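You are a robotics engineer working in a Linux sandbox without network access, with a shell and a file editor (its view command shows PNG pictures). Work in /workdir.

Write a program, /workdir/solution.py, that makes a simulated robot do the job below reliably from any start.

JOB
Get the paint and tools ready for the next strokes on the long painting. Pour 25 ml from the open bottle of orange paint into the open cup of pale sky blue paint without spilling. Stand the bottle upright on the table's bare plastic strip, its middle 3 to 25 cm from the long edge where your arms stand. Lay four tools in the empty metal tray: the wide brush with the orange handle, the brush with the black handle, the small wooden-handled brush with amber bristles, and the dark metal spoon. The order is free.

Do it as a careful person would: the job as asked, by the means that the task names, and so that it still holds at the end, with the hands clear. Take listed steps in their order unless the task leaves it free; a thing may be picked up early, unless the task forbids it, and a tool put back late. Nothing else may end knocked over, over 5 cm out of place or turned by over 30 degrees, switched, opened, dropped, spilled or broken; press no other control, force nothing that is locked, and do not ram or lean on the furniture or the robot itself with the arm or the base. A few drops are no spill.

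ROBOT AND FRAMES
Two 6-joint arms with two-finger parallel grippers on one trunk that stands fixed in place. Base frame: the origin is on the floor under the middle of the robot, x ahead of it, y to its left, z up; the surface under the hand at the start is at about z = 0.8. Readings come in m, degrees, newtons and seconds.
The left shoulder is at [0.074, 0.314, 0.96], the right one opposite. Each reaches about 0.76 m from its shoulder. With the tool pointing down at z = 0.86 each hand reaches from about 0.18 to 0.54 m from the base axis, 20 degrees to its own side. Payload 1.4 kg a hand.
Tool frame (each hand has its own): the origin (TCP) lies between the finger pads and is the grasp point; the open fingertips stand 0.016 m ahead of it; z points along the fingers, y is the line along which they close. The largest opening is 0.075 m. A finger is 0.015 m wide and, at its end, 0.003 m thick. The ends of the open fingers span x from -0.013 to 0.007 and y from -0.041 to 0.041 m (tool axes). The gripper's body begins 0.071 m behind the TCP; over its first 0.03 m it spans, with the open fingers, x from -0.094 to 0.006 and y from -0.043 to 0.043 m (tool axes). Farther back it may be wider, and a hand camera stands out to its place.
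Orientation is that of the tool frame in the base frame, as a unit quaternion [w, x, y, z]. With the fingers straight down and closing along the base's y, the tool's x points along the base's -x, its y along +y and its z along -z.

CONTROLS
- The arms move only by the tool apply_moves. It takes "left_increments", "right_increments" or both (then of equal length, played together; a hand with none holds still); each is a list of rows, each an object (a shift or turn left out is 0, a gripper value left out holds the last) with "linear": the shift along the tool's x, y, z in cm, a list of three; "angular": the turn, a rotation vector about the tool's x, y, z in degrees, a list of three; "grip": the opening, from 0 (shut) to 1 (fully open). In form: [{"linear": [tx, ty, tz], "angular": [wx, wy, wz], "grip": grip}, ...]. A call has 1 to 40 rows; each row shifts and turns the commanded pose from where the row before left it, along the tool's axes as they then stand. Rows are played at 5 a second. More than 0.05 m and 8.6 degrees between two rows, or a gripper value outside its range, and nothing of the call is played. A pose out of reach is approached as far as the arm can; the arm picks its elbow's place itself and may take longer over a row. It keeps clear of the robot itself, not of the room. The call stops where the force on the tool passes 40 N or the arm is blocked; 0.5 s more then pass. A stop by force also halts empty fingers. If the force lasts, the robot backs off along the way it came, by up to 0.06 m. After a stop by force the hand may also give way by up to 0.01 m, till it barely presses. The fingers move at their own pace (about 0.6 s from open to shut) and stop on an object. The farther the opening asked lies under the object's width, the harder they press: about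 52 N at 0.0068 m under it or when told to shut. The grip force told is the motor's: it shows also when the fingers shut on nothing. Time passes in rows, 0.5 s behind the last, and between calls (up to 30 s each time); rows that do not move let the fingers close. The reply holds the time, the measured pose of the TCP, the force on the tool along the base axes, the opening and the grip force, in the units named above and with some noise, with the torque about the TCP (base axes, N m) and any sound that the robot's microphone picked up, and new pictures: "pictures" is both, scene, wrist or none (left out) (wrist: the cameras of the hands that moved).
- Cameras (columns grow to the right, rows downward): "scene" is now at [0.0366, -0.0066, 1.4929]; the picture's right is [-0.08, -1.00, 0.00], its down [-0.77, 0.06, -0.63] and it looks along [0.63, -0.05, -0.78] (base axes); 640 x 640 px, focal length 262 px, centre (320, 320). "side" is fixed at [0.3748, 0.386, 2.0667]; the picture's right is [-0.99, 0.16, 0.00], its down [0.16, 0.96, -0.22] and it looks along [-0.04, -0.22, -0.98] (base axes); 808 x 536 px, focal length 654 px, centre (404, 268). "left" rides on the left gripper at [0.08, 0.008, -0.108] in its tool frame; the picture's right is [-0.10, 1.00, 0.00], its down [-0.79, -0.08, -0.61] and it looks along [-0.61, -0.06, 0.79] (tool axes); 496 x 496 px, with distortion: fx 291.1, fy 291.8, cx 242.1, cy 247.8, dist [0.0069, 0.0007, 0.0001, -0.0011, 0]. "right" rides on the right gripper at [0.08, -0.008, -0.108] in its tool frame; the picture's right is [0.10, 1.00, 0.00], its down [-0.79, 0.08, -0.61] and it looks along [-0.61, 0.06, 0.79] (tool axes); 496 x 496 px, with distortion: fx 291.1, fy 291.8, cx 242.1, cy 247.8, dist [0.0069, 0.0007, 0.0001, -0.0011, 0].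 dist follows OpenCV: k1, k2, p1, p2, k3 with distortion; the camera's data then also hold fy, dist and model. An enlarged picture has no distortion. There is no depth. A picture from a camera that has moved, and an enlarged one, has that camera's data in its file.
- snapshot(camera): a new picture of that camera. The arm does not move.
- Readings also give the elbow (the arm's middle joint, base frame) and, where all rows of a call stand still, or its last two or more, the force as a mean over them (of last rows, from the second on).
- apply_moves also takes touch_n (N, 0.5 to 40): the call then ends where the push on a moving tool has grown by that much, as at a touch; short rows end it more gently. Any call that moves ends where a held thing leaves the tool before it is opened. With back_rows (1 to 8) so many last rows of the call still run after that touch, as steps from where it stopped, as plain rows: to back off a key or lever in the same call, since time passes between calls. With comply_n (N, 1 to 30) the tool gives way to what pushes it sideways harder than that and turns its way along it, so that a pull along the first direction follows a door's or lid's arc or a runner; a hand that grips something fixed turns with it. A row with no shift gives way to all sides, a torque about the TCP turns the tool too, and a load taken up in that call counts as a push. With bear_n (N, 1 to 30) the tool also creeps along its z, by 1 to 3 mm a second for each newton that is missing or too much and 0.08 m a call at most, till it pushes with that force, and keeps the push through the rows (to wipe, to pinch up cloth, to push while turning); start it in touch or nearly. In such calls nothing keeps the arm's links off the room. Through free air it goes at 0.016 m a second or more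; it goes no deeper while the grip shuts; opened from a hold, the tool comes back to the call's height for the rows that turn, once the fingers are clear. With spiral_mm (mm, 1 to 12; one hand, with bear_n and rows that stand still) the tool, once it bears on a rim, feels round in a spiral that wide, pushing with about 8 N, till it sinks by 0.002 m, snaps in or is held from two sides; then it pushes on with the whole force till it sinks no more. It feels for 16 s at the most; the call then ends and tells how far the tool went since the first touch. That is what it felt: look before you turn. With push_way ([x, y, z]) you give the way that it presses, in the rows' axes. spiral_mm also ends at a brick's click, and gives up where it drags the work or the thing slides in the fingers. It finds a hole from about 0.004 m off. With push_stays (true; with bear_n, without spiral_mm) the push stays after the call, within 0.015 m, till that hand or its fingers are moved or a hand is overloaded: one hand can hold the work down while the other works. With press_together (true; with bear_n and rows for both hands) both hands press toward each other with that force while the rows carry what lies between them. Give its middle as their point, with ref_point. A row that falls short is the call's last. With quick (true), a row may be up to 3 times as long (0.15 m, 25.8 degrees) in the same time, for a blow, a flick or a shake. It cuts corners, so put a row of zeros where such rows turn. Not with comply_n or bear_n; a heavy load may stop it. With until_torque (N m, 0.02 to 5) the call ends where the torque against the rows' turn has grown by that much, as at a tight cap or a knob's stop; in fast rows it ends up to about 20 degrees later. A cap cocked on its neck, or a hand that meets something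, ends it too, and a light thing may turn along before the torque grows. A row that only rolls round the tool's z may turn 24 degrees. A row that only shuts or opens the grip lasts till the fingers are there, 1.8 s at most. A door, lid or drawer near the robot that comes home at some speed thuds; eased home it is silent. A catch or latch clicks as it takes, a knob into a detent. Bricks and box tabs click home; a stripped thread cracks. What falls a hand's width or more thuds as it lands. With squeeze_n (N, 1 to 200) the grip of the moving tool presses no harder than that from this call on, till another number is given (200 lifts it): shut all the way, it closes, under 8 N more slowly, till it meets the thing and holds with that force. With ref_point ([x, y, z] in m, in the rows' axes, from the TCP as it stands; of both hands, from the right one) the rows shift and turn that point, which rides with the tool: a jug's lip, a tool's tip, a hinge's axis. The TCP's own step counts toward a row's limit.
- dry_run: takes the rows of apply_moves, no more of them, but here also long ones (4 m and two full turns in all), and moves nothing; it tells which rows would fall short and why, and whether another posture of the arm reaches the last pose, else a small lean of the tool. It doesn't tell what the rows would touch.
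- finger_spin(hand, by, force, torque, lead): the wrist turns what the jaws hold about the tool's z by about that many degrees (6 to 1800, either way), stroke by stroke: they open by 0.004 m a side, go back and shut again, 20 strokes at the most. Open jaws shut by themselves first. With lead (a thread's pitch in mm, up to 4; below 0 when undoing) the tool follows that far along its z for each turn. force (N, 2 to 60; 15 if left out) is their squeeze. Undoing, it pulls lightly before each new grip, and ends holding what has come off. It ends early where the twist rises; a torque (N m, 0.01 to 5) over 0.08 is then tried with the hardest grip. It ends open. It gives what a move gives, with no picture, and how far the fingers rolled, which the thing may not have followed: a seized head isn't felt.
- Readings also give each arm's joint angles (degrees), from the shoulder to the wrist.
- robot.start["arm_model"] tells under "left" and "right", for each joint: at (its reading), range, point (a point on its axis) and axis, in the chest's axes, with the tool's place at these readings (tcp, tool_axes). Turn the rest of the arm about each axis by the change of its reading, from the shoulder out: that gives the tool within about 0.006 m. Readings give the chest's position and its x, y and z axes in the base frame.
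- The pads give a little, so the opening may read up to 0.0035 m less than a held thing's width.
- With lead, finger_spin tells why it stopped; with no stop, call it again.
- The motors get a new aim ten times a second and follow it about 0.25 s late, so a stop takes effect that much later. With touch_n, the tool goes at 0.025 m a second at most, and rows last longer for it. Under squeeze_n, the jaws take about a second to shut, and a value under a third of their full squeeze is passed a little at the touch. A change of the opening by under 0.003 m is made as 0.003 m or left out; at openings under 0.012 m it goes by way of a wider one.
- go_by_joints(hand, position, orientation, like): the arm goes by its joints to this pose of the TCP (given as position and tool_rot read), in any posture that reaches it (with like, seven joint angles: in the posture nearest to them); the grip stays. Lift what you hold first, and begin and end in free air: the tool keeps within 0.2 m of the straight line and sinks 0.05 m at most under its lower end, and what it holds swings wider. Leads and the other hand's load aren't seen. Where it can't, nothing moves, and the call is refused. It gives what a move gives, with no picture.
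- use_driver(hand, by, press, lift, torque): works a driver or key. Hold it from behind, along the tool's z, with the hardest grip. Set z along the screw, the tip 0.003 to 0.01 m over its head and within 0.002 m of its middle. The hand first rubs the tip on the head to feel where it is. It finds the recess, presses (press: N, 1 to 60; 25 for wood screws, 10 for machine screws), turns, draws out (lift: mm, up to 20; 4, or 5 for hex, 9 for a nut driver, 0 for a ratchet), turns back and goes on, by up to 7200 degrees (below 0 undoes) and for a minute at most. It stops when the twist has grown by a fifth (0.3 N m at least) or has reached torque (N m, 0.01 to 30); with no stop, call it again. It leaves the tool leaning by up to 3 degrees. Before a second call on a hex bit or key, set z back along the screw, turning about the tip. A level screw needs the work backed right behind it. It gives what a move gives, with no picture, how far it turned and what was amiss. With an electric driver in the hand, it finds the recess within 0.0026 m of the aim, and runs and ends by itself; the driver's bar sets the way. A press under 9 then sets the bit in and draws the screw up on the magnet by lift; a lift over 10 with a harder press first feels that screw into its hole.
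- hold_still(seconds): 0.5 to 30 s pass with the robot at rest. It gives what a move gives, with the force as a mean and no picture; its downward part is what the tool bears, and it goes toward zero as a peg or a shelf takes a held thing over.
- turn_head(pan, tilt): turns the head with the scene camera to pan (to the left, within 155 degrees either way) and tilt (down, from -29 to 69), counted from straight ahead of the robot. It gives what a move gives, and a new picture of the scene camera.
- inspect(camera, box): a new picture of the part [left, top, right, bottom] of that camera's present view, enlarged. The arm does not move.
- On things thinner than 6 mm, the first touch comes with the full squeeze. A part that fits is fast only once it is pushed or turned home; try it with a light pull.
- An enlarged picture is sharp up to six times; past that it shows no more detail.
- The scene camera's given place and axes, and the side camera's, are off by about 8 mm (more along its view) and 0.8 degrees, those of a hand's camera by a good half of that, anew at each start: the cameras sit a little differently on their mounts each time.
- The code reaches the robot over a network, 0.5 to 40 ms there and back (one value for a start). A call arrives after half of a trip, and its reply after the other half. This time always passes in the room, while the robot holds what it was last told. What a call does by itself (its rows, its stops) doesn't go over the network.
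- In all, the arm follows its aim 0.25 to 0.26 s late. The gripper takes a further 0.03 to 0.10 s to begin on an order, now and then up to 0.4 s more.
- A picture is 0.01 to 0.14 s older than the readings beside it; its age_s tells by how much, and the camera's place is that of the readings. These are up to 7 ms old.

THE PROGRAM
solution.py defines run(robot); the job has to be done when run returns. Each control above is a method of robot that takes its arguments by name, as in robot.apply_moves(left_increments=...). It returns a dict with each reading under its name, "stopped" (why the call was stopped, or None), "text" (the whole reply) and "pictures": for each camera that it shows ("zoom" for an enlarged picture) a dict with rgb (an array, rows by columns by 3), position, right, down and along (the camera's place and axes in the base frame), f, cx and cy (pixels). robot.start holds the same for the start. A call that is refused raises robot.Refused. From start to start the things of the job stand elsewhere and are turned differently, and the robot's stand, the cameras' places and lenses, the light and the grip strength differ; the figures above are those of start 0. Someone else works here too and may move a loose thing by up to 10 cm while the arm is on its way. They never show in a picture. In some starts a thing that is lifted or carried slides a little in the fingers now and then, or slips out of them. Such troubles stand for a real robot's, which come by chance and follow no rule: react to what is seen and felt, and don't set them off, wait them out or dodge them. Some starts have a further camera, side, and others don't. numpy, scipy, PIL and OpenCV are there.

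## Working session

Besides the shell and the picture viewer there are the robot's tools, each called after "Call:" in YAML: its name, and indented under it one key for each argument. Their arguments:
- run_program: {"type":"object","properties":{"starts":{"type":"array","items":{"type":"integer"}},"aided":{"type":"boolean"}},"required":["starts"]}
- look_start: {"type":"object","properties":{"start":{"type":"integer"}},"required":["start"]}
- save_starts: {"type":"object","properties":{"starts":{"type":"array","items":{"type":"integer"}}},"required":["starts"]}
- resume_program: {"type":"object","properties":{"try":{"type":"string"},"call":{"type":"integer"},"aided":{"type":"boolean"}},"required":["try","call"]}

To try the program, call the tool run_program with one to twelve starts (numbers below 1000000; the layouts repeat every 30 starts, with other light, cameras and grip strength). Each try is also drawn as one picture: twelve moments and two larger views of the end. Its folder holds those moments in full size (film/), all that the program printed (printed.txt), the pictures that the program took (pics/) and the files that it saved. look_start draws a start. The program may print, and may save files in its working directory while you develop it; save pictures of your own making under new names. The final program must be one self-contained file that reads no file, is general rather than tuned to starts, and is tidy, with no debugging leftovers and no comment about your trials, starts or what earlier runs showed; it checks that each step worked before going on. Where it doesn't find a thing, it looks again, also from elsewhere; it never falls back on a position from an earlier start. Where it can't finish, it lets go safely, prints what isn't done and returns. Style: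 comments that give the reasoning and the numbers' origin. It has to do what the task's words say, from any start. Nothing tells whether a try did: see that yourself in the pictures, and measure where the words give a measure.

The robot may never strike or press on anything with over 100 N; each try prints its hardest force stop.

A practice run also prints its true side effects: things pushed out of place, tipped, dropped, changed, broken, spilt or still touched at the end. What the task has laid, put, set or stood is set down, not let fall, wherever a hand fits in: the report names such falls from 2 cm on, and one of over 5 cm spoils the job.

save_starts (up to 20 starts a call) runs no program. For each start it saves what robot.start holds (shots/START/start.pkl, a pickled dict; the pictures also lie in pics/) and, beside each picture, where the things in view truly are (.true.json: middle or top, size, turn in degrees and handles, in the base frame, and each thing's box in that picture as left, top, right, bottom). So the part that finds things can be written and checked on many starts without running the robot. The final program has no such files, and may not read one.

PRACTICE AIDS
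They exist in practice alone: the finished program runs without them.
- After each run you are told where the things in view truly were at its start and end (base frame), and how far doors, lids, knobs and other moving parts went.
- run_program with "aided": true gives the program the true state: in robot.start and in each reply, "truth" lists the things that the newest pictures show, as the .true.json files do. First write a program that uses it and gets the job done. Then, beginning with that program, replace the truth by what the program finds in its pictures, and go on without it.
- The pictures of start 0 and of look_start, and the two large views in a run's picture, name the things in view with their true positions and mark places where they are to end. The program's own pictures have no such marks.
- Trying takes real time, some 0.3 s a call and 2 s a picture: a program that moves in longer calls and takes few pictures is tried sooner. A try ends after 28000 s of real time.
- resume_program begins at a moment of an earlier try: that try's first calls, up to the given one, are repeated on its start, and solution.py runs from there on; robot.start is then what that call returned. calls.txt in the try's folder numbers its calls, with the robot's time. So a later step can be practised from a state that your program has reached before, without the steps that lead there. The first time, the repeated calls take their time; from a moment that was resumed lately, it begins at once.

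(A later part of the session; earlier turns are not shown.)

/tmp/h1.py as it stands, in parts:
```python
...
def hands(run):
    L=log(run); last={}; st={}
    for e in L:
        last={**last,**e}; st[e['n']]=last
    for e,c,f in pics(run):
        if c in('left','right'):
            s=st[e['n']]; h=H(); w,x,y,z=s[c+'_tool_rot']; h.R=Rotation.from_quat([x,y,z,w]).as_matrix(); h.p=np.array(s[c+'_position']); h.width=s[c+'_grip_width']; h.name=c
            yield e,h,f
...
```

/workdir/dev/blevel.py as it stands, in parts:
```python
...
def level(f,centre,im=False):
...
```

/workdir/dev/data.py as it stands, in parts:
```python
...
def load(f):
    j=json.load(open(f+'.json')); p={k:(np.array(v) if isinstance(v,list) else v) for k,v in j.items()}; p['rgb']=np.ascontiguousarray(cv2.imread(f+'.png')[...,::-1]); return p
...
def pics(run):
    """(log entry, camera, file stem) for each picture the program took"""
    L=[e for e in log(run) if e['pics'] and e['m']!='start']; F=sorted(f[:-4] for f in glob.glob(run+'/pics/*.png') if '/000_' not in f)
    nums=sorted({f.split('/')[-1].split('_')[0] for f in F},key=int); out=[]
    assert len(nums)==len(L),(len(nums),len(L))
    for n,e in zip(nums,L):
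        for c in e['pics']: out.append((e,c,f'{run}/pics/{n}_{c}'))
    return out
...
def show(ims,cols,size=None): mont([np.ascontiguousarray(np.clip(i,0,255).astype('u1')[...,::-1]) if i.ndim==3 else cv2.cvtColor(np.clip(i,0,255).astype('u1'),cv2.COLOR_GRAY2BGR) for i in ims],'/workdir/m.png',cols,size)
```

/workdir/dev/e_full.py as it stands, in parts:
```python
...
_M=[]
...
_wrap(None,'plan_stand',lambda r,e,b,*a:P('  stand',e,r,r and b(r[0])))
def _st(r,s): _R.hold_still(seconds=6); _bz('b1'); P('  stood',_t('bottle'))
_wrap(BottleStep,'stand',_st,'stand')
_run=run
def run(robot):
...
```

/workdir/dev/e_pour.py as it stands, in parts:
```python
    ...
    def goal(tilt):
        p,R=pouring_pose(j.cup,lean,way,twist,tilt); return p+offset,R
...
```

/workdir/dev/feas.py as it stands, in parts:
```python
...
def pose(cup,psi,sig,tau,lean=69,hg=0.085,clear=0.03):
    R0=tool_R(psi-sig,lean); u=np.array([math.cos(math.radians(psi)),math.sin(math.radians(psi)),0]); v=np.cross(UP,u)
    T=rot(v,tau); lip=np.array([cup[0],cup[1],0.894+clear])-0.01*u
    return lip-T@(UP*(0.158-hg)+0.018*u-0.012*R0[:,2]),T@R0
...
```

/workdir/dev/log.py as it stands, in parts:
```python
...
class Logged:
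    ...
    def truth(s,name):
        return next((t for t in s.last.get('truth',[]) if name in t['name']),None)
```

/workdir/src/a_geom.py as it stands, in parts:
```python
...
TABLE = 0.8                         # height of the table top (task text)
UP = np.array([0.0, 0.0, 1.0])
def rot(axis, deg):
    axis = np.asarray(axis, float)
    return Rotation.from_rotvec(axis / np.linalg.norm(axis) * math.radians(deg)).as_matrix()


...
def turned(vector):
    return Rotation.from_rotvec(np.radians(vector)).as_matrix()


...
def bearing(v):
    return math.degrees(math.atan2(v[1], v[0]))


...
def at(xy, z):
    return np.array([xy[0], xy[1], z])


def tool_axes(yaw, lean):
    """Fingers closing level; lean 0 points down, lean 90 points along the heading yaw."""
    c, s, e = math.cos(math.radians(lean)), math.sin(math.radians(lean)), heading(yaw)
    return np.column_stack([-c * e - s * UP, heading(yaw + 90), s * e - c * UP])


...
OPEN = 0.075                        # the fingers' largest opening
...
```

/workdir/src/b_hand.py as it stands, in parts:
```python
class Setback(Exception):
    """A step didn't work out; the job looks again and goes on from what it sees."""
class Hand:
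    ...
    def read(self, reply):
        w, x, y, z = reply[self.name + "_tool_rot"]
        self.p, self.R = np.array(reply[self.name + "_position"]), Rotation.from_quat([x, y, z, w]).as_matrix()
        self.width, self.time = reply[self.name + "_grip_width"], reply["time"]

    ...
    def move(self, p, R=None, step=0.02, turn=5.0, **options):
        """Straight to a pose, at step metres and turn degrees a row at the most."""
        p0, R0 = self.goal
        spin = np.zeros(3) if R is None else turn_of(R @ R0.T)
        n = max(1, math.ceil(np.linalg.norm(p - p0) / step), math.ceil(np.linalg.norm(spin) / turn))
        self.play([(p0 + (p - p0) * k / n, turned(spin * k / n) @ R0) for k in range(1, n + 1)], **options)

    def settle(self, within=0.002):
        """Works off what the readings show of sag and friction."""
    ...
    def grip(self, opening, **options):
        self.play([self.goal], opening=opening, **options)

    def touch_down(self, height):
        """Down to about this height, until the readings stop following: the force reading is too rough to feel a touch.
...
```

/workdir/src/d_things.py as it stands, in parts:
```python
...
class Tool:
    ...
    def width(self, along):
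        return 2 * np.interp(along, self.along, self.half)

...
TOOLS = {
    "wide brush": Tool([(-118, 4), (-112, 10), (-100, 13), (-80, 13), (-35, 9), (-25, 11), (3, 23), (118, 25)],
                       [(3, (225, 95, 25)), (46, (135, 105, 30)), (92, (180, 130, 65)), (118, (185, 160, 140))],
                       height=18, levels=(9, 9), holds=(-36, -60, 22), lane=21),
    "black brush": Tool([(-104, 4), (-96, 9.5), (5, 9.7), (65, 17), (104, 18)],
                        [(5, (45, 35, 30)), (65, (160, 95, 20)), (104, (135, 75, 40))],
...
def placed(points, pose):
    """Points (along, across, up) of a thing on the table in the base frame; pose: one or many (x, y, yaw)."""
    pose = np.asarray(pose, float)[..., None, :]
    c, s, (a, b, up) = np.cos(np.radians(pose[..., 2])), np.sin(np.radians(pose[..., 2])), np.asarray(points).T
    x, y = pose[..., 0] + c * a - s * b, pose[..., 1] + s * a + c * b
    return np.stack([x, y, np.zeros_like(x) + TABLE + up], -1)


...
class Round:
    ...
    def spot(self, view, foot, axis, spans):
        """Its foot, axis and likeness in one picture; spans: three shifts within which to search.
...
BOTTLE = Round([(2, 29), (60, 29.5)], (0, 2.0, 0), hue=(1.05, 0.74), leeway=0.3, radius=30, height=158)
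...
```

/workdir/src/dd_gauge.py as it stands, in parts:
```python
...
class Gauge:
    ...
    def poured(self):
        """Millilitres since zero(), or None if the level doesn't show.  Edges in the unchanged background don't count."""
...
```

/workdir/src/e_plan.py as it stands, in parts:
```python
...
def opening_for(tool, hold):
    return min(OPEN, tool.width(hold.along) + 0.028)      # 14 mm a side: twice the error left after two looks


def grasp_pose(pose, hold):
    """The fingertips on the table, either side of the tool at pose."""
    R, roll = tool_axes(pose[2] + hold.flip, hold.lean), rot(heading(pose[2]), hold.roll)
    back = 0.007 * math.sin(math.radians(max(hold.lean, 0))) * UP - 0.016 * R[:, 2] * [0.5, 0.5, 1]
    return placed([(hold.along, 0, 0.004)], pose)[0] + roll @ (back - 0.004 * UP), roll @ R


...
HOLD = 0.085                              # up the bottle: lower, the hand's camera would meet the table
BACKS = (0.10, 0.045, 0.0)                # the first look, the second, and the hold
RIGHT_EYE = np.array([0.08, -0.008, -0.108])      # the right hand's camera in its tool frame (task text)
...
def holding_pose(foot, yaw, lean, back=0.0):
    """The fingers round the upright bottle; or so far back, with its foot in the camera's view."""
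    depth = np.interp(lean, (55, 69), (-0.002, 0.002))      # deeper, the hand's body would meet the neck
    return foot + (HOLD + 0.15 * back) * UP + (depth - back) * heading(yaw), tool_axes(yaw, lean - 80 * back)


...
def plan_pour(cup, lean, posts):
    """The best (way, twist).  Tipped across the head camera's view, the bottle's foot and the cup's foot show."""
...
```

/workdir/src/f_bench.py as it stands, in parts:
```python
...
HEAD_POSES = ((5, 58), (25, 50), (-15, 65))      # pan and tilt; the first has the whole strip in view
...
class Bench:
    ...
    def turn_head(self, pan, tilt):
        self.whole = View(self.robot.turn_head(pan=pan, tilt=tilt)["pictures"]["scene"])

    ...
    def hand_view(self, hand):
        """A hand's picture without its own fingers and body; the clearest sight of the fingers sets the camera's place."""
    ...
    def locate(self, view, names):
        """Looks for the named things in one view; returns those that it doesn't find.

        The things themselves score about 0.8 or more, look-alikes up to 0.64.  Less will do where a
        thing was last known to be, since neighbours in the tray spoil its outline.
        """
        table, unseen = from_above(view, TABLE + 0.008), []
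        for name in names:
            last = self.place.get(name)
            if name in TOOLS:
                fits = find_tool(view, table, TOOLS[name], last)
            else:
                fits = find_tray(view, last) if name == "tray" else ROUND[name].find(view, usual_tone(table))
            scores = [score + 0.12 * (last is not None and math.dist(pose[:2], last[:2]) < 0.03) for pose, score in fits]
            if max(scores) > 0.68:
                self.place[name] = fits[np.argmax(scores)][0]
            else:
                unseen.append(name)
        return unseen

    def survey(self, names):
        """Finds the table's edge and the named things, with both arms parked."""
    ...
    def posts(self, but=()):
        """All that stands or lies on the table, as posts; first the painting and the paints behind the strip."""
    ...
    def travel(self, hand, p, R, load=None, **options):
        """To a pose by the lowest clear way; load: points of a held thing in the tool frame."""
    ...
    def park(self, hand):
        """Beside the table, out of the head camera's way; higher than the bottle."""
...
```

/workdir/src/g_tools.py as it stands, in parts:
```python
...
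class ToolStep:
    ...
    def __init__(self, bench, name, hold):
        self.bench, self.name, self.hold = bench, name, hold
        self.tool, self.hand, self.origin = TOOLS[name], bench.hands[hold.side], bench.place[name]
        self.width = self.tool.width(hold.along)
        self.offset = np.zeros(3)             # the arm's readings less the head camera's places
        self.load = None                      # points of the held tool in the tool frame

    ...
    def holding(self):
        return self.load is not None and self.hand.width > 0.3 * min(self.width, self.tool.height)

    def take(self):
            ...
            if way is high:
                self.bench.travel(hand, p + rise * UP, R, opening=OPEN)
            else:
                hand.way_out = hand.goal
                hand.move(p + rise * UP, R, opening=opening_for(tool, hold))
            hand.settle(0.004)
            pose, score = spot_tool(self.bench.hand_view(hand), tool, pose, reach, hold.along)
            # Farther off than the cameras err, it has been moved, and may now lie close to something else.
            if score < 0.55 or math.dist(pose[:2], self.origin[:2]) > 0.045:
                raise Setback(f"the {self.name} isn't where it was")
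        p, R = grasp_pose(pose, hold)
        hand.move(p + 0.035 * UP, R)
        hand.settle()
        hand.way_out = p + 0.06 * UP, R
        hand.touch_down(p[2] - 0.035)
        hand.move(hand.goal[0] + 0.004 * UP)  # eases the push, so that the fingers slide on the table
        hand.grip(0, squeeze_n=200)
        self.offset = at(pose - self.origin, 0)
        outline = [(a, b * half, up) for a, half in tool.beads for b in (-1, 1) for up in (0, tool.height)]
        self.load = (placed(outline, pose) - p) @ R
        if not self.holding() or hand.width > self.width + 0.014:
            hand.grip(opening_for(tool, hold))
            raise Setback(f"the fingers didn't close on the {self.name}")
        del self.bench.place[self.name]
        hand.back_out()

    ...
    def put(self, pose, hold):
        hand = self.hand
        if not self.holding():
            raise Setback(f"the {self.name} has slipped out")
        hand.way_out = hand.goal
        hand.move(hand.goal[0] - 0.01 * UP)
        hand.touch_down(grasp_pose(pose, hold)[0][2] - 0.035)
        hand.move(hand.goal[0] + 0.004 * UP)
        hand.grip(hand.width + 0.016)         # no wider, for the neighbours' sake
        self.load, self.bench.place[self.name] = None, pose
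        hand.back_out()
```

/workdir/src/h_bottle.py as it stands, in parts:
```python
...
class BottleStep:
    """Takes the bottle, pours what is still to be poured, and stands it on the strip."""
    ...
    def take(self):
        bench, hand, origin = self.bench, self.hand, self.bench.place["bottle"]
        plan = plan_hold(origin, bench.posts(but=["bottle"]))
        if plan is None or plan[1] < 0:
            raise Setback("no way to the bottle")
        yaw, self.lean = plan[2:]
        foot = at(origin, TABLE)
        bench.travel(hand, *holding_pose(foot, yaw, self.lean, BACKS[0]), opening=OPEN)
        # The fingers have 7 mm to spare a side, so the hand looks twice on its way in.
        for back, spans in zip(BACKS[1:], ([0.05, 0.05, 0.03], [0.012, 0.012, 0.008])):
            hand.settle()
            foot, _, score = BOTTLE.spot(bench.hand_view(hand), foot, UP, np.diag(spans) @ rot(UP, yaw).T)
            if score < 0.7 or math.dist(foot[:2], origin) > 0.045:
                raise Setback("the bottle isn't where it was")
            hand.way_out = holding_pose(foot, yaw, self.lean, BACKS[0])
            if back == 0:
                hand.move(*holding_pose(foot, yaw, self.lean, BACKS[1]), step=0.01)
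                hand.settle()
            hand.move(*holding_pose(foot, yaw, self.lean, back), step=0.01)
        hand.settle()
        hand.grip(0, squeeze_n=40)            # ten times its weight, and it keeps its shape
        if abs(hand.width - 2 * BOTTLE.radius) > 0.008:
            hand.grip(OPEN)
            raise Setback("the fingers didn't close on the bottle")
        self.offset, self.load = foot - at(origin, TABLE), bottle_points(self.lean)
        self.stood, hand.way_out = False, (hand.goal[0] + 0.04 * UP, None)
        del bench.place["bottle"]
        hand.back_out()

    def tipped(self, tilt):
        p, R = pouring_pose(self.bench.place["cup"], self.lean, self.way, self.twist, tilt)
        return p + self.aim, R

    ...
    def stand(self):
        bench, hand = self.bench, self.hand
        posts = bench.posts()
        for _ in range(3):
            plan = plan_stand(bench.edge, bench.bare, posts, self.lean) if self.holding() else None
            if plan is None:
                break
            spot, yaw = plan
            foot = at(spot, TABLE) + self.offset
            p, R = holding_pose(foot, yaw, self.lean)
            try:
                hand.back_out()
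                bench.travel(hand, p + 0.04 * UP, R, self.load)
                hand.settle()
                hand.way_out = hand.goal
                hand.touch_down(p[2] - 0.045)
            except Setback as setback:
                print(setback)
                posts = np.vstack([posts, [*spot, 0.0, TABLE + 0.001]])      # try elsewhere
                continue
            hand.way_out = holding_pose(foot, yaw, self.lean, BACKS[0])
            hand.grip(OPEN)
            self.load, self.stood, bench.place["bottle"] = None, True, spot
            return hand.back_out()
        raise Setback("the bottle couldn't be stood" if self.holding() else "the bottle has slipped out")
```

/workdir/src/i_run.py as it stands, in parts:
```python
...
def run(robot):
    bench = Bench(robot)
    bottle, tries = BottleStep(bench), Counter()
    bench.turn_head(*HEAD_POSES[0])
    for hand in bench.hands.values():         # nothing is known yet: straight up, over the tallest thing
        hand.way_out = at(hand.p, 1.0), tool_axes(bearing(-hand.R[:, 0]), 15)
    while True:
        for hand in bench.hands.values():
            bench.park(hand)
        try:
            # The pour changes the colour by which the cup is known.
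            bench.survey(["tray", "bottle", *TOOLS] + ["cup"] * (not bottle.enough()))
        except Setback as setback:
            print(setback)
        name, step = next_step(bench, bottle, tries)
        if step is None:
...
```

```bash
cd /workdir && python3 - <<'E'
s=open('src/h_bottle.py').read()
a=s.index("        foot = at(origin, TABLE)\n"); b=s.index("        self.offset, self.load = foot")
s=s[:a]+'''        foot, axis = at(origin, TABLE), UP

        def facing(back):                     # the readings' upright is some degrees off the bottle's
            p, R = holding_pose(np.zeros(3), yaw, self.lean, back)
            upright = turned(np.degrees(np.cross(UP, axis)))
            return foot + upright @ p, upright @ R

        bench.travel(hand, *facing(BACKS[0]), opening=OPEN)
        # The fingers have 7 mm to spare a side, so the hand looks three times on its way in.
        for back, spans in zip(BACKS, ([0.05, 0.05, 0.03], [0.012, 0.012, 0.008], [0.016, 0.008, 0.001])):
            if back < BACKS[0]:
                hand.move(*facing(back), step=0.01)
            hand.settle()
            foot, axis, score = BOTTLE.spot(bench.hand_view(hand), foot, axis, np.diag(spans) @ rot(UP, yaw).T)
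            if score < 0.65 or math.dist(foot[:2], origin) > 0.06:
                raise Setback("the bottle isn't where it was")
            hand.way_out = facing(BACKS[0])
            hand.move(*facing(back), step=0.01)
            hand.settle()
        hand.grip(0, squeeze_n=40)            # ten times its weight, and it keeps its shape
        if not 0.055 < hand.width < 0.064:    # across its middle it reads 57 to 59 mm
            hand.grip(OPEN)
            raise Setback("the fingers didn't close on the bottle")
'''+s[b:]
s=s.replace("hand.touch_down(p[2] - 0.045)","hand.touch_down(p[2])")
open('src/h_bottle.py','w').write(s)
s=open('src/e_plan.py').read()
s=s.replace("# the first look, the second, and the hold","# how far short of the hold the hand stops to look")
open('src/e_plan.py','w').write(s)
s=open('src/g_tools.py').read()
a=s.index("        hand.touch_down(p[2] - 0.035)"); b=s.index("        del self.bench.place[self.name]")
s=s[:a]+'''        hand.touch_down(p[2])
        hand.grip(0, squeeze_n=200)
        if not self.least < hand.width < tool.width(hold.along) + 0.014:
            hand.grip(opening_for(tool, hold))
            raise Setback(f"the fingers didn't close on the {self.name}")
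        outline = [(a, b * half, up) for a, half in tool.beads for b in (-1, 1) for up in (0, tool.height)]
        self.offset, self.load = at(pose - self.origin, 0), (placed(outline, pose) - p) @ R
'''+s[b:]
s=s.replace("        self.width = self.tool.width(hold.along)\n","        self.least = 0.3 * min(self.tool.width(hold.along), self.tool.height)      # shut farther, the fingers are empty\n")
s=s.replace("self.hand.width > 0.3 * min(self.width, self.tool.height)","self.hand.width > self.least")
s=s.replace('''        hand.move(hand.goal[0] - 0.01 * UP)
        hand.touch_down(grasp_pose(pose, hold)[0][2] - 0.035)
        hand.move(hand.goal[0] + 0.004 * UP)
''','''        hand.move(hand.goal[0] - 0.01 * UP)
        hand.touch_down(grasp_pose(pose, hold)[0][2])
''')
s=s.replace("score < 0.55 or math.dist(pose[:2], self.origin[:2]) > 0.045","score < 0.62 or math.dist(pose[:2], self.origin[:2]) > 0.05")
open('src/g_tools.py','w').write(s)
s=open('src/f_bench.py').read()
s=s.replace("look-alikes up to 0.64","look-alikes up to 0.69").replace("score + 0.12 * (last","score + 0.15 * (last").replace("if max(scores) > 0.68:","if max(scores) > 0.72:")
open('src/f_bench.py','w').write(s)
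s=open('src/i_run.py').read()
s=s.replace('''    for hand in bench.hands.values():         # nothing is known yet: straight up, over the tallest thing
        hand.way_out = at(hand.p, 1.0), tool_axes(bearing(-hand.R[:, 0]), 15)
''','''    for hand in bench.hands.values():
        bench.hand_view(hand)                 # over the bright strip, its fingers show best
        hand.way_out = at(hand.p, 1.0), tool_axes(bearing(-hand.R[:, 0]), 15)      # nothing is known yet: over the tallest thing
''')
open('src/i_run.py','w').write(s)
E
for s in 8 11 13 21 22 24; do echo == $s; grep -E "line_up|  pour|bottle \[|zero" runs/022_start$s/notes.txt | sed -E 's/ 5[0-9]\.[0-9]:[-0-9.]+| 6[0-5]\.[0-9]:[-0-9.]+//g; s/TRUE.*//' | awk '/pour/{n=split($0,a," "); s=""; for(i=(n>34?n-30:4);i<=n;i++) s=s" "a[i]; print s; next}{printf "%s;", substr($0,13)}'; done;  ./py dev/blevel.py runs/022_start{8,11,13,21,22,24}
```

```text
== 8
  bottle [ 7.071 17.698 -6.248] 0.944 ;  bottle [-1.701 -6.264 -1.336] 0.934 ;  bottle [ 0.016  0.037 -0.263] 0.682 ;  line_up 40 True [ 6.019 13.038 -5.94 ];  zero True [-2.586  2.376 -0.574  0.002] 60.400;  bottle [0.901 0.408 0.814] 0.623 ;  line_up 52 True [ 6.243 13.864 -5.203]; 70.2:-1.9 70.8:-1.5 71.4:-1.5 72.0:-1.5 72.6:-1.5 73.2:-1.5 73.8:-1.5 74.4:-1.9 75.0:-1.5 75.6:-1.5 76.2:-1.5 76.8:-1.5 77.4:0.4 78.0:-1.1 78.6:0.4 79.2:0.0 79.8:1.1 80.4:4.1 80.6:6.4 80.2:9.4 79.7:10.9 79.4:13.6 79.1:15.1 78.8:17.1 78.6:18.2 78.5:19.4 78.4:19.8 78.6:20.1 78.8:20.5 79.2:20.5 79.6:23.2

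== 11
  bottle [  4.185 -32.818   4.606] 0.929 ;  bottle [-1.126 -3.792 -0.591] 0.919 ;  bottle [10.828 -6.43   2.998] 0.774 ;  line_up 40 True [ -7.793 -30.311   0.914];  zero True [ 0.835 -2.926 -2.554 -0.015] 61.600;  bottle [-1.643 -0.26  -0.943] 0.702 ;  line_up 52 True [ -4.736 -27.823   4.428]; 72.6:-3.0 73.2:-3.4 73.8:-3.4 74.4:-3.4 75.0:-3.4 75.6:-3.2 76.2:-3.0 76.8:-3.4 77.4:-3.4 78.0:-3.4 78.6:-3.4 79.2:-3.4 79.8:-1.5 80.4:-1.5 81.0:0.0 81.6:1.1 82.2:3.8 82.4:5.3 82.3:8.7 81.9:10.6 81.4:13.3 80.9:14.9 80.7:16.4 80.6:17.6 80.6:18.4 80.7:18.7 81.0:19.5 81.3:19.9 81.7:20.3 82.0:21.1 82.2:23.0
 67.2:23.4 67.2:23.4 67.2:23.4
== 13
  bottle [-21.941   6.932  -0.707] 0.937 ;  bottle [ 3.847 -0.985 -0.946] 0.940 ;  bottle [ 0.85  -0.491  0.854] 0.794 ;  line_up 40 True [-18.066   8.719  -0.541];  zero True [ 0.289  0.167  0.773 -0.002] 60.600;  bottle [0.544 2.449 1.928] 0.708 ;  line_up 52 True [-16.979   8.103  -0.046]; 70.2:-1.5 70.8:-1.9 71.4:-1.9 72.0:-1.7 72.6:-1.9 73.2:-1.9 73.8:-1.5 74.4:X 71.4:0.4 72.0:0.6 72.6:0.7 73.2:0.4 73.8:-0.7 74.4:0.4 75.0:0.4 75.6:0.7 76.2:1.9 76.7:2.8 77.1:5.3 77.2:6.4 77.2:7.9 77.2:9.8 77.3:11.3 77.3:12.1 77.4:14.4 77.5:15.5 77.5:17.3 77.5:19.4 77.3:20.2 77.1:20.9 77.0:22.9

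== 21
  bottle [-34.481 -25.035 -13.194] 0.953 ;  bottle [ 4.13   0.782 -0.933] 0.909 ;  bottle [-0.366  0.214  0.15 ] 0.806 ;  line_up 40 True [-29.684 -22.259 -12.428];  zero True [ 3.46   0.693  2.519 -0.024] 64.000;  bottle [ 0.878 -0.321  0.407] 0.727 ;  line_up 52 True [-31.197 -23.455 -14.532]; 70.8:-1.0 71.4:-0.4 72.0:0.0 72.6:-1.1 73.2:0.0 73.8:-0.8 74.4:-0.4 75.0:-0.4 75.6:-0.8 76.2:-0.4 76.8:-2.7 77.4:-1.5 78.0:-0.8 78.6:0.8 79.2:1.9 79.7:4.8 79.7:6.9 79.4:10.0 78.9:11.6 78.4:13.4 78.2:14.1 78.2:15.1 78.4:15.9 78.8:16.7 79.2:19.1 79.2:19.9 79.0:21.0 78.9:21.0 79.0:21.8 79.2:22.6 79.3:25.0

== 22
  bottle [-15.118 -21.132  -9.037] 0.942 ;  bottle [ 0.569 -0.388 -0.343] 0.960 ;  bottle [-19.284   1.134 -14.213] 0.663 ;  line_up 40 True [  4.731 -22.755   4.753];  zero True [ 0.914 -2.744  0.35  -0.012] 62.150;  bottle [-4.704  4.622  0.291] 0.790 ;  line_up 52 True [  9.091 -28.336   3.429]; 76.2:-1.3 76.8:-1.3 77.4:-1.3 78.0:-1.3 78.6:-1.3 79.2:-1.3 79.8:-1.3 80.4:-1.3 81.0:-1.7 81.6:-1.3 82.2:-3.6 82.8:-3.2 83.4:-2.1 84.0:-2.4 84.6:-0.6 85.2:1.3 85.8:4.0 86.0:7.0 85.6:10.9 85.1:13.2 84.6:15.5 84.1:17.5 83.7:19.0 83.4:19.4 83.4:19.8 83.6:21.0 83.9:21.4 84.0:22.5 84.0:22.9 84.0:23.3 84.1:24.1
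 69.1:27.3 69.1:27.3 69.1:27.3
== 24
  bottle [-15.351 -16.347  -5.687] 0.968 ;  bottle [-0.721  0.777  1.433] 0.959 ;  bottle [ -9.936  -4.072 -10.344] 0.801 ;  line_up 40 True [ -5.788 -10.707   6.772];  zero True [ 1.741  2.006 -0.862 -0.018] 63.100;  bottle [0.529 0.285 0.799] 0.808 ;  line_up 52 True [ -6.104 -10.761   6.274]; 68.4:-2.5 69.0:-2.7 69.6:-2.7 70.2:-2.7 70.8:-2.3 71.4:-2.7 72.0:-2.7 72.6:-2.7 73.2:-2.3 73.8:-2.7 74.4:-3.0 75.0:-2.3 75.6:-1.1 76.2:-0.4 76.8:1.1 77.4:1.5 77.9:4.6 78.0:6.9 77.7:9.6 77.2:11.5 76.7:13.7 76.3:15.0 76.1:15.8 76.2:17.4 76.4:18.6 76.4:18.9 76.5:19.3 76.8:19.7 77.2:20.5 77.5:21.7 77.5:23.3

runs/022_start8 b0 87.2 0.96 0.6
runs/022_start8 b1 77.8 0.93 0.62
   ml 24.3
runs/022_start11 b0 92.4 0.96 0.62
runs/022_start11 b1 81.8 0.8 0.62
   ml 27.4
runs/022_start13 b0 101.6 0.89 0.64
runs/022_start13 b1 109.6 0.64 0.64
   ml -20.7
runs/022_start21 b0 95.2 0.74 0.59
runs/022_start21 b1 88.0 0.8 0.66
   ml 18.6
runs/022_start22 b0 81.4 0.84 0.65
runs/022_start22 b1 77.2 0.97 0.68
   ml 10.9
runs/022_start24 b0 102.0 0.99 0.69
runs/022_start24 b1 92.0 0.99 0.7
   ml 25.9
```

View /workdir/m.png

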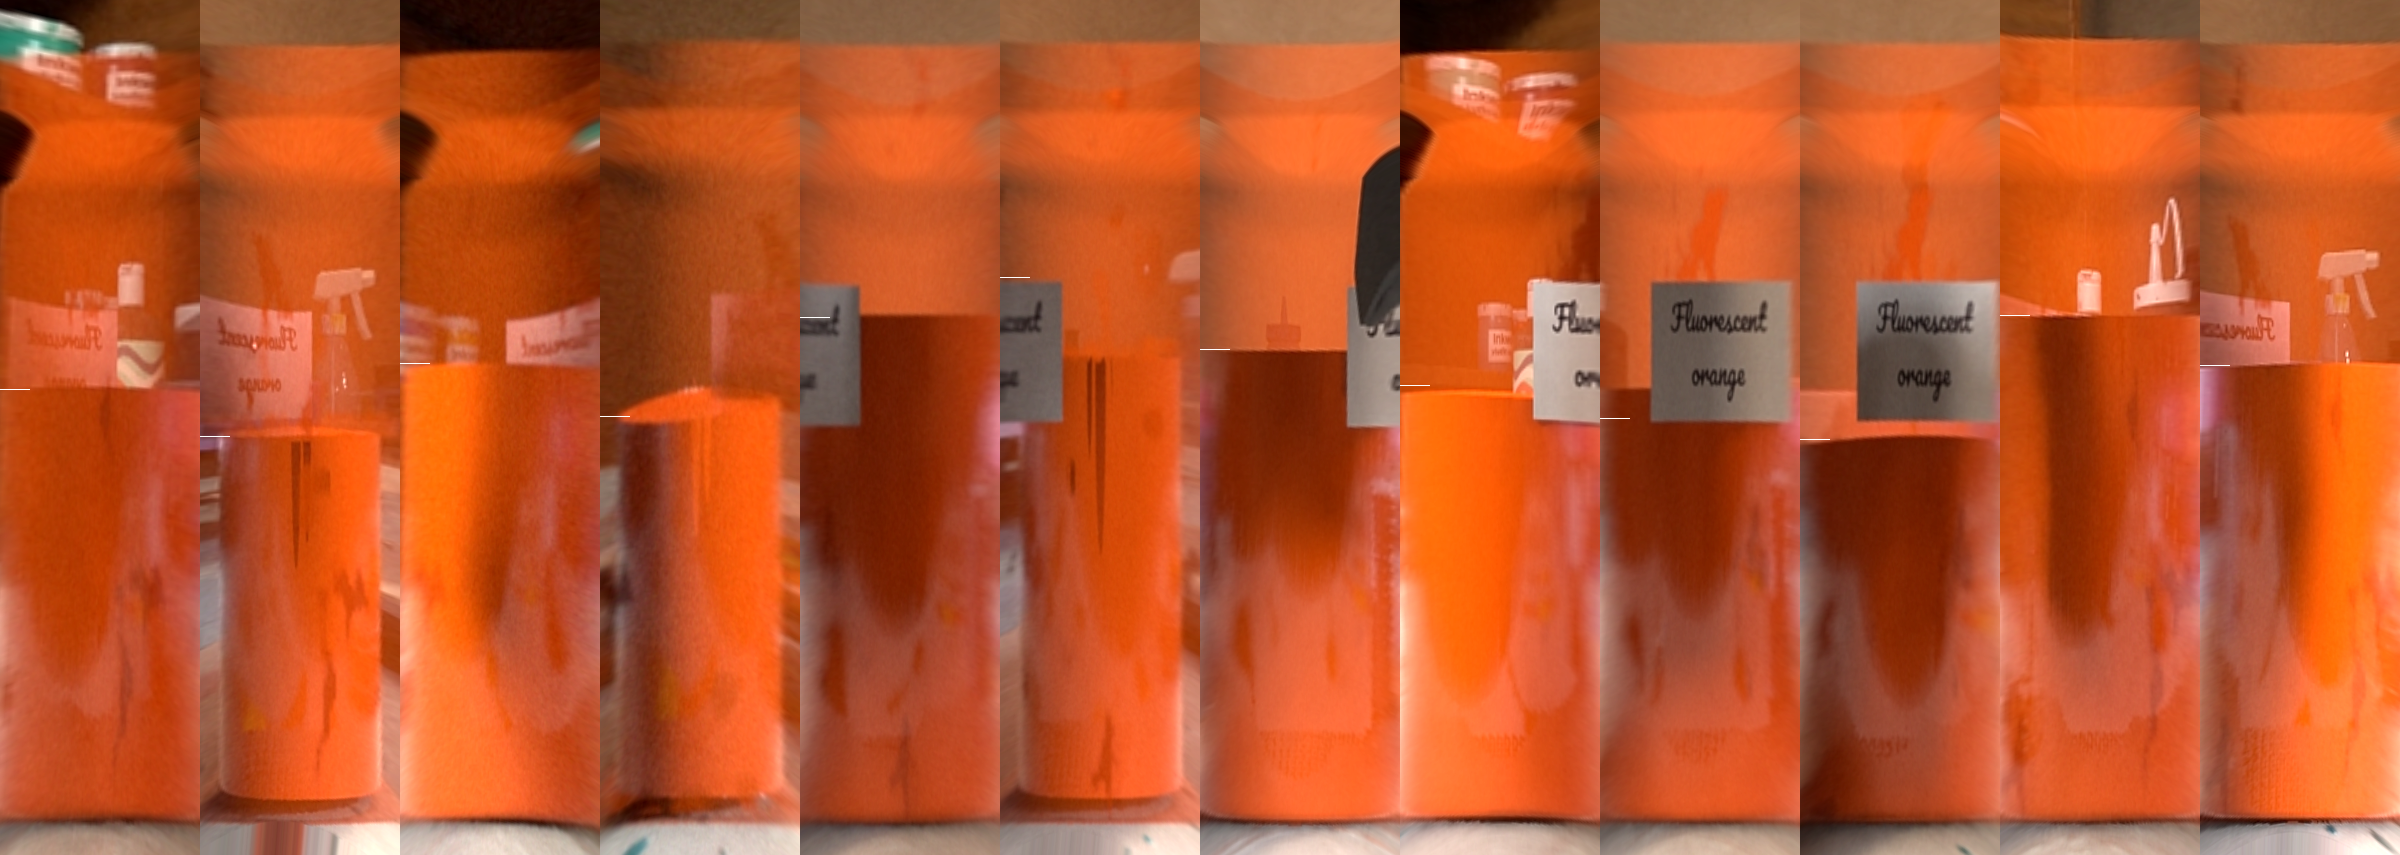

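```bash
cd /workdir && cat > /tmp/l2.py <<'E'
from blevel import *
P=pics('runs/022_start19'); e,c,f=[x for x in P if x[0]['tag']=='b0' and x[1]=='zoom'][-1]
z,q,s,im=level(f,[0.37,0.399]); print(z,q,s)
S=[x for x in P if x[0]['n'] in (297,)]
P2=pics('runs/022_start8'); 
show([load(f)['rgb'],load(S[0][2])['rgb']]+[load(x[2])['rgb'] for x in P2 if x[0]['tag'] in('b0','b1') and x[1]=='zoom'],4,480)
E
./py /tmp/l2.py
```

```text
96.39999999999804 0.9791257 0.6506568193435669
```

View /workdir/m.png

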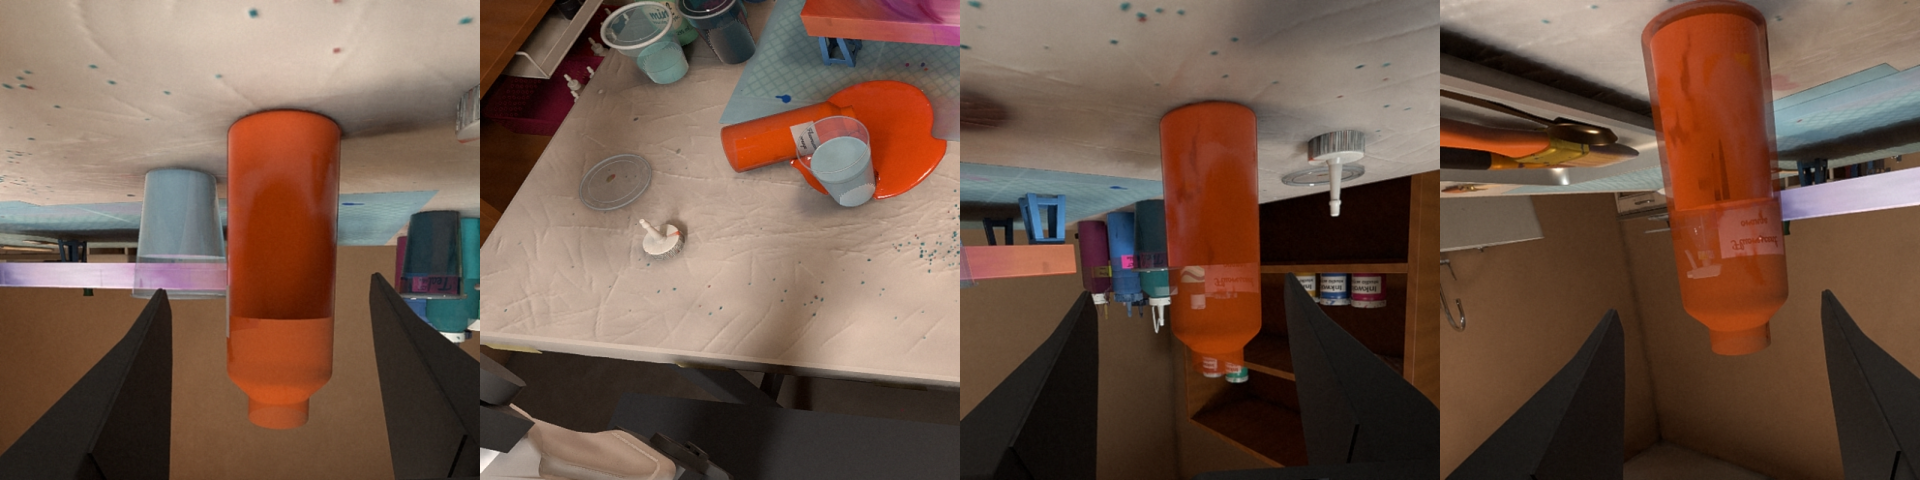

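```bash
cd /workdir && sed -i "s/def _st(r,s): _R.hold_still(seconds=6); _bz('b1')/def _st(r,s): _R.hold_still(seconds=30); _bz('b1')/" dev/e_full.py && cat > dev/e_cal.py <<'E'
exec(compile(_SRC,'x','exec')) if 0 else None
E
python3 - <<'E'
s=open('/workdir/dev/e_full.py').read()
s=s[:s.index('_run=run')]+'''
_mo0=BottleStep.measure_out
def _mo2(s,g):
    _mo0(s,g); _R.tag='late'
    for t in (5,10,20,30): _R.hold_still(seconds=t); g.poured()
    P('late',' '.join(_M)); _M.clear()
BottleStep.measure_out=_mo2
def run(robot):
    global _F,_R; _F=open('notes.txt','w'); _R=robot=Logged(robot)
    bench=Bench(robot); b=BottleStep(bench); bench.turn_head(*HEAD_POSES[0])
    for hand in bench.hands.values():
        bench.hand_view(hand); hand.way_out = at(hand.p, 1.0), tool_axes(bearing(-hand.R[:, 0]), 15); bench.park(hand)
    bench.survey(["tray","bottle",*TOOLS,"cup"]); b.run(); bench.park(b.hand); bench.survey(["tray","bottle",*TOOLS]); print(b.poured)
    b.take(); cup=bench.place['cup']; posts=bench.posts(); bench.place['cup']=np.array([bench.edge+0.12,0.0])
    b.way,b.twist=plan_pour(bench.place['cup'],b.lean,posts); b.aim=b.offset
    bench.travel(b.hand,*b.tipped(40),b.load); b.hand.move(*b.tipped(70),turn=3); b.hand.settle(); b.hand.move(*b.tipped(88),turn=1); robot.hold_still(seconds=8); b.hand.move(*b.tipped(40),turn=8)
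    bench.place['cup']=cup; bench.bare=lambda xy:float(xy[1]>0.3); b.stand()
'''
open('/workdir/dev/e_cal.py','w').write(s)
E
./build e_cal
```

```text
(no output)
```

Call:
run_program:
  starts: [19,24,11]
  aided: true

```text
start 19: the program ran to its end; ended at 322 s after 229 calls; force stops 0; side effects: spilled 92 ml or g; something was spilt; picture: runs/023_start19/film.png
truly, at the start (base frame, m): orange squeeze bottle middle [0.37, 0.399, 0.879], turned 11.0 degrees; sky blue paint cup middle [0.449, 0.304, 0.847], turned 180.0 degrees; bare front strip top [0.36, 0.081, 0.8], turned -90.0 degrees; wide orange brush middle [0.371, 0.115, 0.809], turned 0.0 degrees; metal drip tray middle [0.345, -0.116, 0.811], turned 175.0 degrees; black mop brush middle [0.342, 0.051, 0.81], turned 179.0 degrees; small amber brush middle [0.384, -0.393, 0.804], turned -85.0 degrees; old spoon middle [0.336, 0.2, 0.803], turned -173.0 degrees; orange nozzle cap middle [0.35, 0.5, 0.826], turned -90.0 degrees; sky blue cup lid middle [0.43, 0.6, 0.803], turned -90.0 degrees; canvas riser middle [0.68, -0.192, 0.83], turned -76.0 degrees; aqua cup lid middle [0.623, 0.613, 0.886], turned 10.0 degrees; aqua paint cup middle [0.623, 0.613, 0.843], turned 10.0 degrees; viridian cup lid middle [0.669, 0.532, 0.898], turned -50.0 degrees; viridian paint cup middle [0.669, 0.531, 0.849], turned -50.0 degrees; mint paint bottle middle [0.697, 0.626, 0.881], turned -70.0 degrees
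truly, at the end (base frame, m): orange squeeze bottle middle [0.358, 0.376, 0.879], turned 7.0 degrees; sky blue paint cup middle [0.449, 0.304, 0.847], turned 180.0 degrees; bare front strip top [0.36, 0.081, 0.8], turned -90.0 degrees; wide orange brush middle [0.371, 0.115, 0.809], turned 0.0 degrees; metal drip tray middle [0.345, -0.116, 0.811], turned 175.0 degrees; black mop brush middle [0.342, 0.051, 0.81], turned 179.0 degrees; small amber brush middle [0.384, -0.393, 0.804], turned -85.0 degrees; old spoon middle [0.335, 0.2, 0.803], turned -173.0 degrees; orange nozzle tip middle [0.35, 0.5, 0.851], turned -90.0 degrees; orange nozzle cap middle [0.35, 0.5, 0.826], turned -90.0 degrees; sky blue cup lid middle [0.43, 0.6, 0.803], turned -90.0 degrees; aqua cup lid middle [0.623, 0.613, 0.886], turned 10.0 degrees; canvas riser middle [0.676, 0.374, 0.83], turned -90.0 degrees; aqua paint cup middle [0.623, 0.613, 0.843], turned 10.0 degrees; viridian cup lid middle [0.669, 0.532, 0.898], turned -50.0 degrees; viridian paint cup middle [0.669, 0.531, 0.849], turned -50.0 degrees
truly, parts that move: mint flip top turns from 0 (shut) to 130 (open) degrees: -0 at the start, -0 to -0 on the way, -0 at the end; spray trigger turns from 0 (shut) to 20 (open) degrees: -0 at the start, -0 to -0 on the way, -0 at the end; teal nozzle tip turns from 0 (shut) to 130 (open) degrees: -0 at the start, -0 to -0 on the way, -0 at the end
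25.308102830880625

start 24: the program ran to its end; ended at 329 s after 249 calls; force stops 0; side effects: spilled 83 ml or g; something was spilt; picture: runs/023_start24/film.png
truly, at the start (base frame, m): orange squeeze bottle middle [0.451, 0.384, 0.879], turned 176.0 degrees; sky blue paint cup middle [0.52, 0.16, 0.847], turned -90.0 degrees; bare front strip top [0.41, 0.031, 0.8], turned -90.0 degrees; wide orange brush middle [0.421, 0.065, 0.809], turned 0.0 degrees; metal drip tray middle [0.425, -0.18, 0.811], turned 0.0 degrees; black mop brush middle [0.421, -0.014, 0.81], turned 0.0 degrees; small amber brush middle [0.417, -0.356, 0.804], turned 178.0 degrees; old spoon middle [0.334, 0.191, 0.803], turned -43.0 degrees; orange nozzle cap middle [0.4, 0.45, 0.826], turned -90.0 degrees; sky blue cup lid middle [0.48, 0.55, 0.803], turned -90.0 degrees; canvas riser middle [0.73, -0.242, 0.83], turned -76.0 degrees; aqua cup lid middle [0.673, 0.563, 0.886], turned 10.0 degrees; aqua paint cup middle [0.673, 0.563, 0.843], turned 10.0 degrees; viridian cup lid middle [0.719, 0.482, 0.898], turned -50.0 degrees; viridian paint cup middle [0.719, 0.481, 0.849], turned -50.0 degrees; mint paint bottle middle [0.747, 0.576, 0.881], turned -70.0 degrees
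truly, at the end (base frame, m): orange squeeze bottle middle [0.4, 0.305, 0.879], turned 121.0 degrees; sky blue paint cup middle [0.52, 0.16, 0.847], turned -90.0 degrees; bare front strip top [0.41, 0.031, 0.8], turned -90.0 degrees; wide orange brush middle [0.421, 0.065, 0.809], turned 0.0 degrees; metal drip tray middle [0.425, -0.18, 0.811], turned 0.0 degrees; black mop brush middle [0.421, -0.014, 0.81], turned 0.0 degrees; small amber brush middle [0.417, -0.356, 0.804], turned 178.0 degrees; old spoon middle [0.334, 0.191, 0.803], turned -43.0 degrees; orange nozzle tip middle [0.4, 0.45, 0.851], turned -90.0 degrees; orange nozzle cap middle [0.4, 0.45, 0.826], turned -90.0 degrees; sky blue cup lid middle [0.48, 0.55, 0.803], turned -90.0 degrees; aqua cup lid middle [0.673, 0.563, 0.886], turned 10.0 degrees; aqua paint cup middle [0.673, 0.563, 0.843], turned 10.0 degrees; canvas riser middle [0.726, 0.324, 0.83], turned -90.0 degrees; viridian cup lid middle [0.719, 0.482, 0.898], turned -50.0 degrees; viridian paint cup middle [0.719, 0.481, 0.849], turned -50.0 degrees
truly, parts that move: mint flip top turns from 0 (shut) to 130 (open) degrees: -0 at the start, -0 to -0 on the way, -0 at the end; teal nozzle tip turns from 0 (shut) to 130 (open) degrees: -0 at the start, -0 to -0 on the way, -0 at the end
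27.5674589334422

start 11: the program ran to its end; ended at 328 s after 224 calls; force stops 0; side effects: none; picture: runs/023_start11/film.png
truly, at the start (base frame, m): orange squeeze bottle middle [0.374, 0.452, 0.879], turned 95.0 degrees; sky blue paint cup middle [0.47, 0.26, 0.847], turned -90.0 degrees; bare front strip top [0.36, 0.131, 0.8], turned -90.0 degrees; wide orange brush middle [0.371, 0.165, 0.809], turned 0.0 degrees; metal drip tray middle [0.375, -0.08, 0.811], turned 0.0 degrees; black mop brush middle [0.354, 0.083, 0.81], turned 3.0 degrees; small amber brush middle [0.431, -0.34, 0.804], turned 74.0 degrees; old spoon middle [0.306, 0.361, 0.803], turned 16.0 degrees; orange nozzle tip middle [0.35, 0.55, 0.851], turned -90.0 degrees; orange nozzle cap middle [0.35, 0.55, 0.826], turned -90.0 degrees; sky blue cup lid middle [0.43, 0.65, 0.803], turned -90.0 degrees; canvas riser middle [0.68, -0.142, 0.83], turned -76.0 degrees; aqua cup lid middle [0.623, 0.663, 0.886], turned 10.0 degrees; aqua paint cup middle [0.623, 0.663, 0.843], turned 10.0 degrees; spray trigger middle [0.806, -0.36, 0.956], turned to -0.0 degrees (shut 0.0, open 20.0); viridian cup lid middle [0.669, 0.582, 0.898], turned -50.0 degrees
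truly, at the end (base frame, m): orange squeeze bottle middle [0.362, 0.292, 0.879], turned 146.0 degrees; sky blue paint cup middle [0.47, 0.26, 0.847], turned -90.0 degrees; bare front strip top [0.36, 0.131, 0.8], turned -90.0 degrees; wide orange brush middle [0.371, 0.165, 0.809], turned 0.0 degrees; metal drip tray middle [0.375, -0.08, 0.811], turned 0.0 degrees; black mop brush middle [0.354, 0.083, 0.81], turned 3.0 degrees; small amber brush middle [0.431, -0.34, 0.804], turned 74.0 degrees; old spoon middle [0.306, 0.361, 0.803], turned 16.0 degrees; orange nozzle cap middle [0.35, 0.55, 0.826], turned -90.0 degrees; sky blue cup lid middle [0.43, 0.65, 0.803], turned -90.0 degrees; canvas riser middle [0.676, 0.424, 0.83], turned -90.0 degrees
truly, parts that move: spray trigger turns from 0 (shut) to 20 (open) degrees: -0 at the start, -0 to -0 on the way, -0 at the end; teal nozzle tip turns from 0 (shut) to 130 (open) degrees: -0 at the start, -0 to -0 on the way, -0 at the end
24.17312102198886
```

```bash
cd /workdir && cat > /tmp/l3.py <<'E'
from blevel import *
ims=[]
for run in sys.argv[1:]:
    P=pics(run); T=None
    for e,c,f in P:
        T=truth(e).get('bottle',T)
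        if e['tag'] in('b0','b1') and c=='zoom':
            z,q,s,im=level(f,T['centre']); im=im.astype('f')*1.4; im[int((165-z)/0.2),:30]=255; ims.append(im); print(run,e['tag'],round(z,1),round(q,2),round(s,2))
cv2.imwrite('m.png',np.hstack(ims).clip(0,255).astype('u1')[...,::-1])
E
./py /tmp/l3.py runs/023*; grep -hE "late|zero|bottle \[|taken" runs/023*/notes.txt | cut -c1-110; grep -h "  pour" runs/023*/notes.txt | awk 'NF>3{print $(NF-2),$(NF-1),$NF}'
```

```text
runs/023_start11 b0 92.0 0.98 0.62
runs/023_start11 b1 87.2 0.98 0.54
runs/023_start11 b1 107.6 0.86 0.63
runs/023_start19 b0 96.0 0.98 0.66
runs/023_start19 b1 89.2 0.86 0.7
runs/023_start19 b1 103.2 0.74 0.68
runs/023_start24 b0 101.4 0.95 0.73
runs/023_start24 b1 92.0 0.99 0.65
runs/023_start24 b1 76.6 1.0 0.65
  22.0 #14   bottle [  1.817 -29.449  -2.116] 0.951 TRUE [0.374, 0.452, 0.879] y95.0 t0
  26.4 #18   bottle [-1.861 -1.617  2.213] 0.925 TRUE [0.374, 0.452, 0.879] y95.0 t0
  31.8 #25   bottle [ 3.289 -3.872  0.054] 0.812 TRUE [0.374, 0.452, 0.879] y95.0 t0
  35.9 #29   taken 0.059 69 [  3.246 -34.939   0.152]
  43.0 #34   bottle [ 8.025 -0.359  6.014] 0.794 TRUE [0.46, 0.311, 0.966] y29.0 t41
  52.0 #40   zero True [ 0.208 -3.313 -2.32  -0.019] 59.000
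  54.7 #43   bottle [-0.279  0.322  0.475] 0.684 TRUE [0.451, 0.32, 0.947] y25.0 t52
 162.9 #149 late 64.9:24.2 64.9:22.6 64.9:22.6 64.9:23.0
 241.9 #181   bottle [ -2.394 -21.136  -0.939] 0.876 TRUE [0.351, 0.288, 0.879] y140.0 t0
 245.5 #185   bottle [ 0.658 -3.605  2.189] 0.893 TRUE [0.351, 0.288, 0.879] y140.0 t0
 250.2 #191   bottle [ 1.508 -2.55   0.092] 0.887 TRUE [0.351, 0.288, 0.879] y140.0 t0
 255.2 #196   taken 0.059 55 [ -0.228 -27.291   1.342]
  22.1 #14   bottle [-7.076 17.419 10.01 ] 0.952 TRUE [0.37, 0.399, 0.879] y11.0 t0
  26.5 #19   bottle [-1.203 -0.519  1.336] 0.954 TRUE [0.37, 0.399, 0.879] y11.0 t0
  30.3 #24   bottle [ 3.267 -2.679  0.082] 0.947 TRUE [0.37, 0.399, 0.879] y11.0 t0
  33.9 #27   taken 0.059 69 [-5.012 14.221 11.429]
  41.0 #31   bottle [-7.458  9.898  1.974] 0.653 TRUE [0.427, 0.374, 0.972] y-26.0 t38
  50.1 #37   zero True [ 1.116  0.816 -1.63   0.011] 63.300
  54.2 #42   bottle [ 0.279 -1.234 -1.433] 0.862 TRUE [0.431, 0.37, 0.949] y-20.0 t51
 163.6 #158 late 65.9:25.7 65.9:25.3 65.9:25.5 65.9:26.5
 236.3 #189   bottle [-2.609 18.856  4.676] 0.849 TRUE [0.331, 0.325, 0.879] y-12.0 t0
 239.2 #192   bottle [-1.412 -1.868  3.709] 0.885 TRUE [0.331, 0.325, 0.879] y-12.0 t0
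 244.6 #199   bottle [ 1.458 -2.99   0.274] 0.877 TRUE [0.331, 0.325, 0.879] y-12.0 t0
 248.1 #202   taken 0.059 62 [-2.564 13.999  8.659]
  22.4 #15   bottle [-11.131 -13.355  -4.416] 0.966 TRUE [0.451, 0.384, 0.879] y176.0 t0
  26.9 #20   bottle [-3.476  0.807  2.818] 0.947 TRUE [0.451, 0.384, 0.879] y176.0 t0
  31.5 #26   bottle [0.017 1.933 0.029] 0.895 TRUE [0.451, 0.384, 0.879] y176.0 t0
  35.0 #29   taken 0.057 69 [-14.591 -10.615  -1.568]
  43.9 #34   bottle [-11.29   -4.81  -11.828] 0.712 TRUE [0.51, 0.224, 0.955] y72.0 t32
  51.1 #39   zero True [ 0.726  2.195 -0.955 -0.011] 64.700
  53.5 #42   bottle [-3.368 -5.091 -5.631] 0.822 TRUE [0.519, 0.23, 0.95] y69.0 t44
 169.4 #178 late 72.1:27.6 72.1:27.6 72.1:27.6 72.1:28.0
 243.3 #209   bottle [-10.53  -12.281   1.226] 0.919 TRUE [0.435, 0.235, 0.879] y111.0 t0
 248.5 #215   bottle [ 3.437  0.605 -1.231] 0.919 TRUE [0.435, 0.235, 0.879] y111.0 t0
 250.8 #218   bottle [1.137 0.821 0.024] 0.878 TRUE [0.435, 0.235, 0.879] y111.0 t0
 254.3 #221   taken 0.057 69 [ -5.955 -10.855   0.018]
79.6:20.1 79.9:21.9 79.9:22.6
64.9:24.2 64.9:24.6 64.9:24.2
80.6:22.1 80.8:22.9 80.9:24.1
65.9:25.3 65.9:25.7 65.9:25.3
87.0:21.9 87.1:22.7 87.1:23.9
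72.1:27.6 72.1:27.6 72.1:27.6
```

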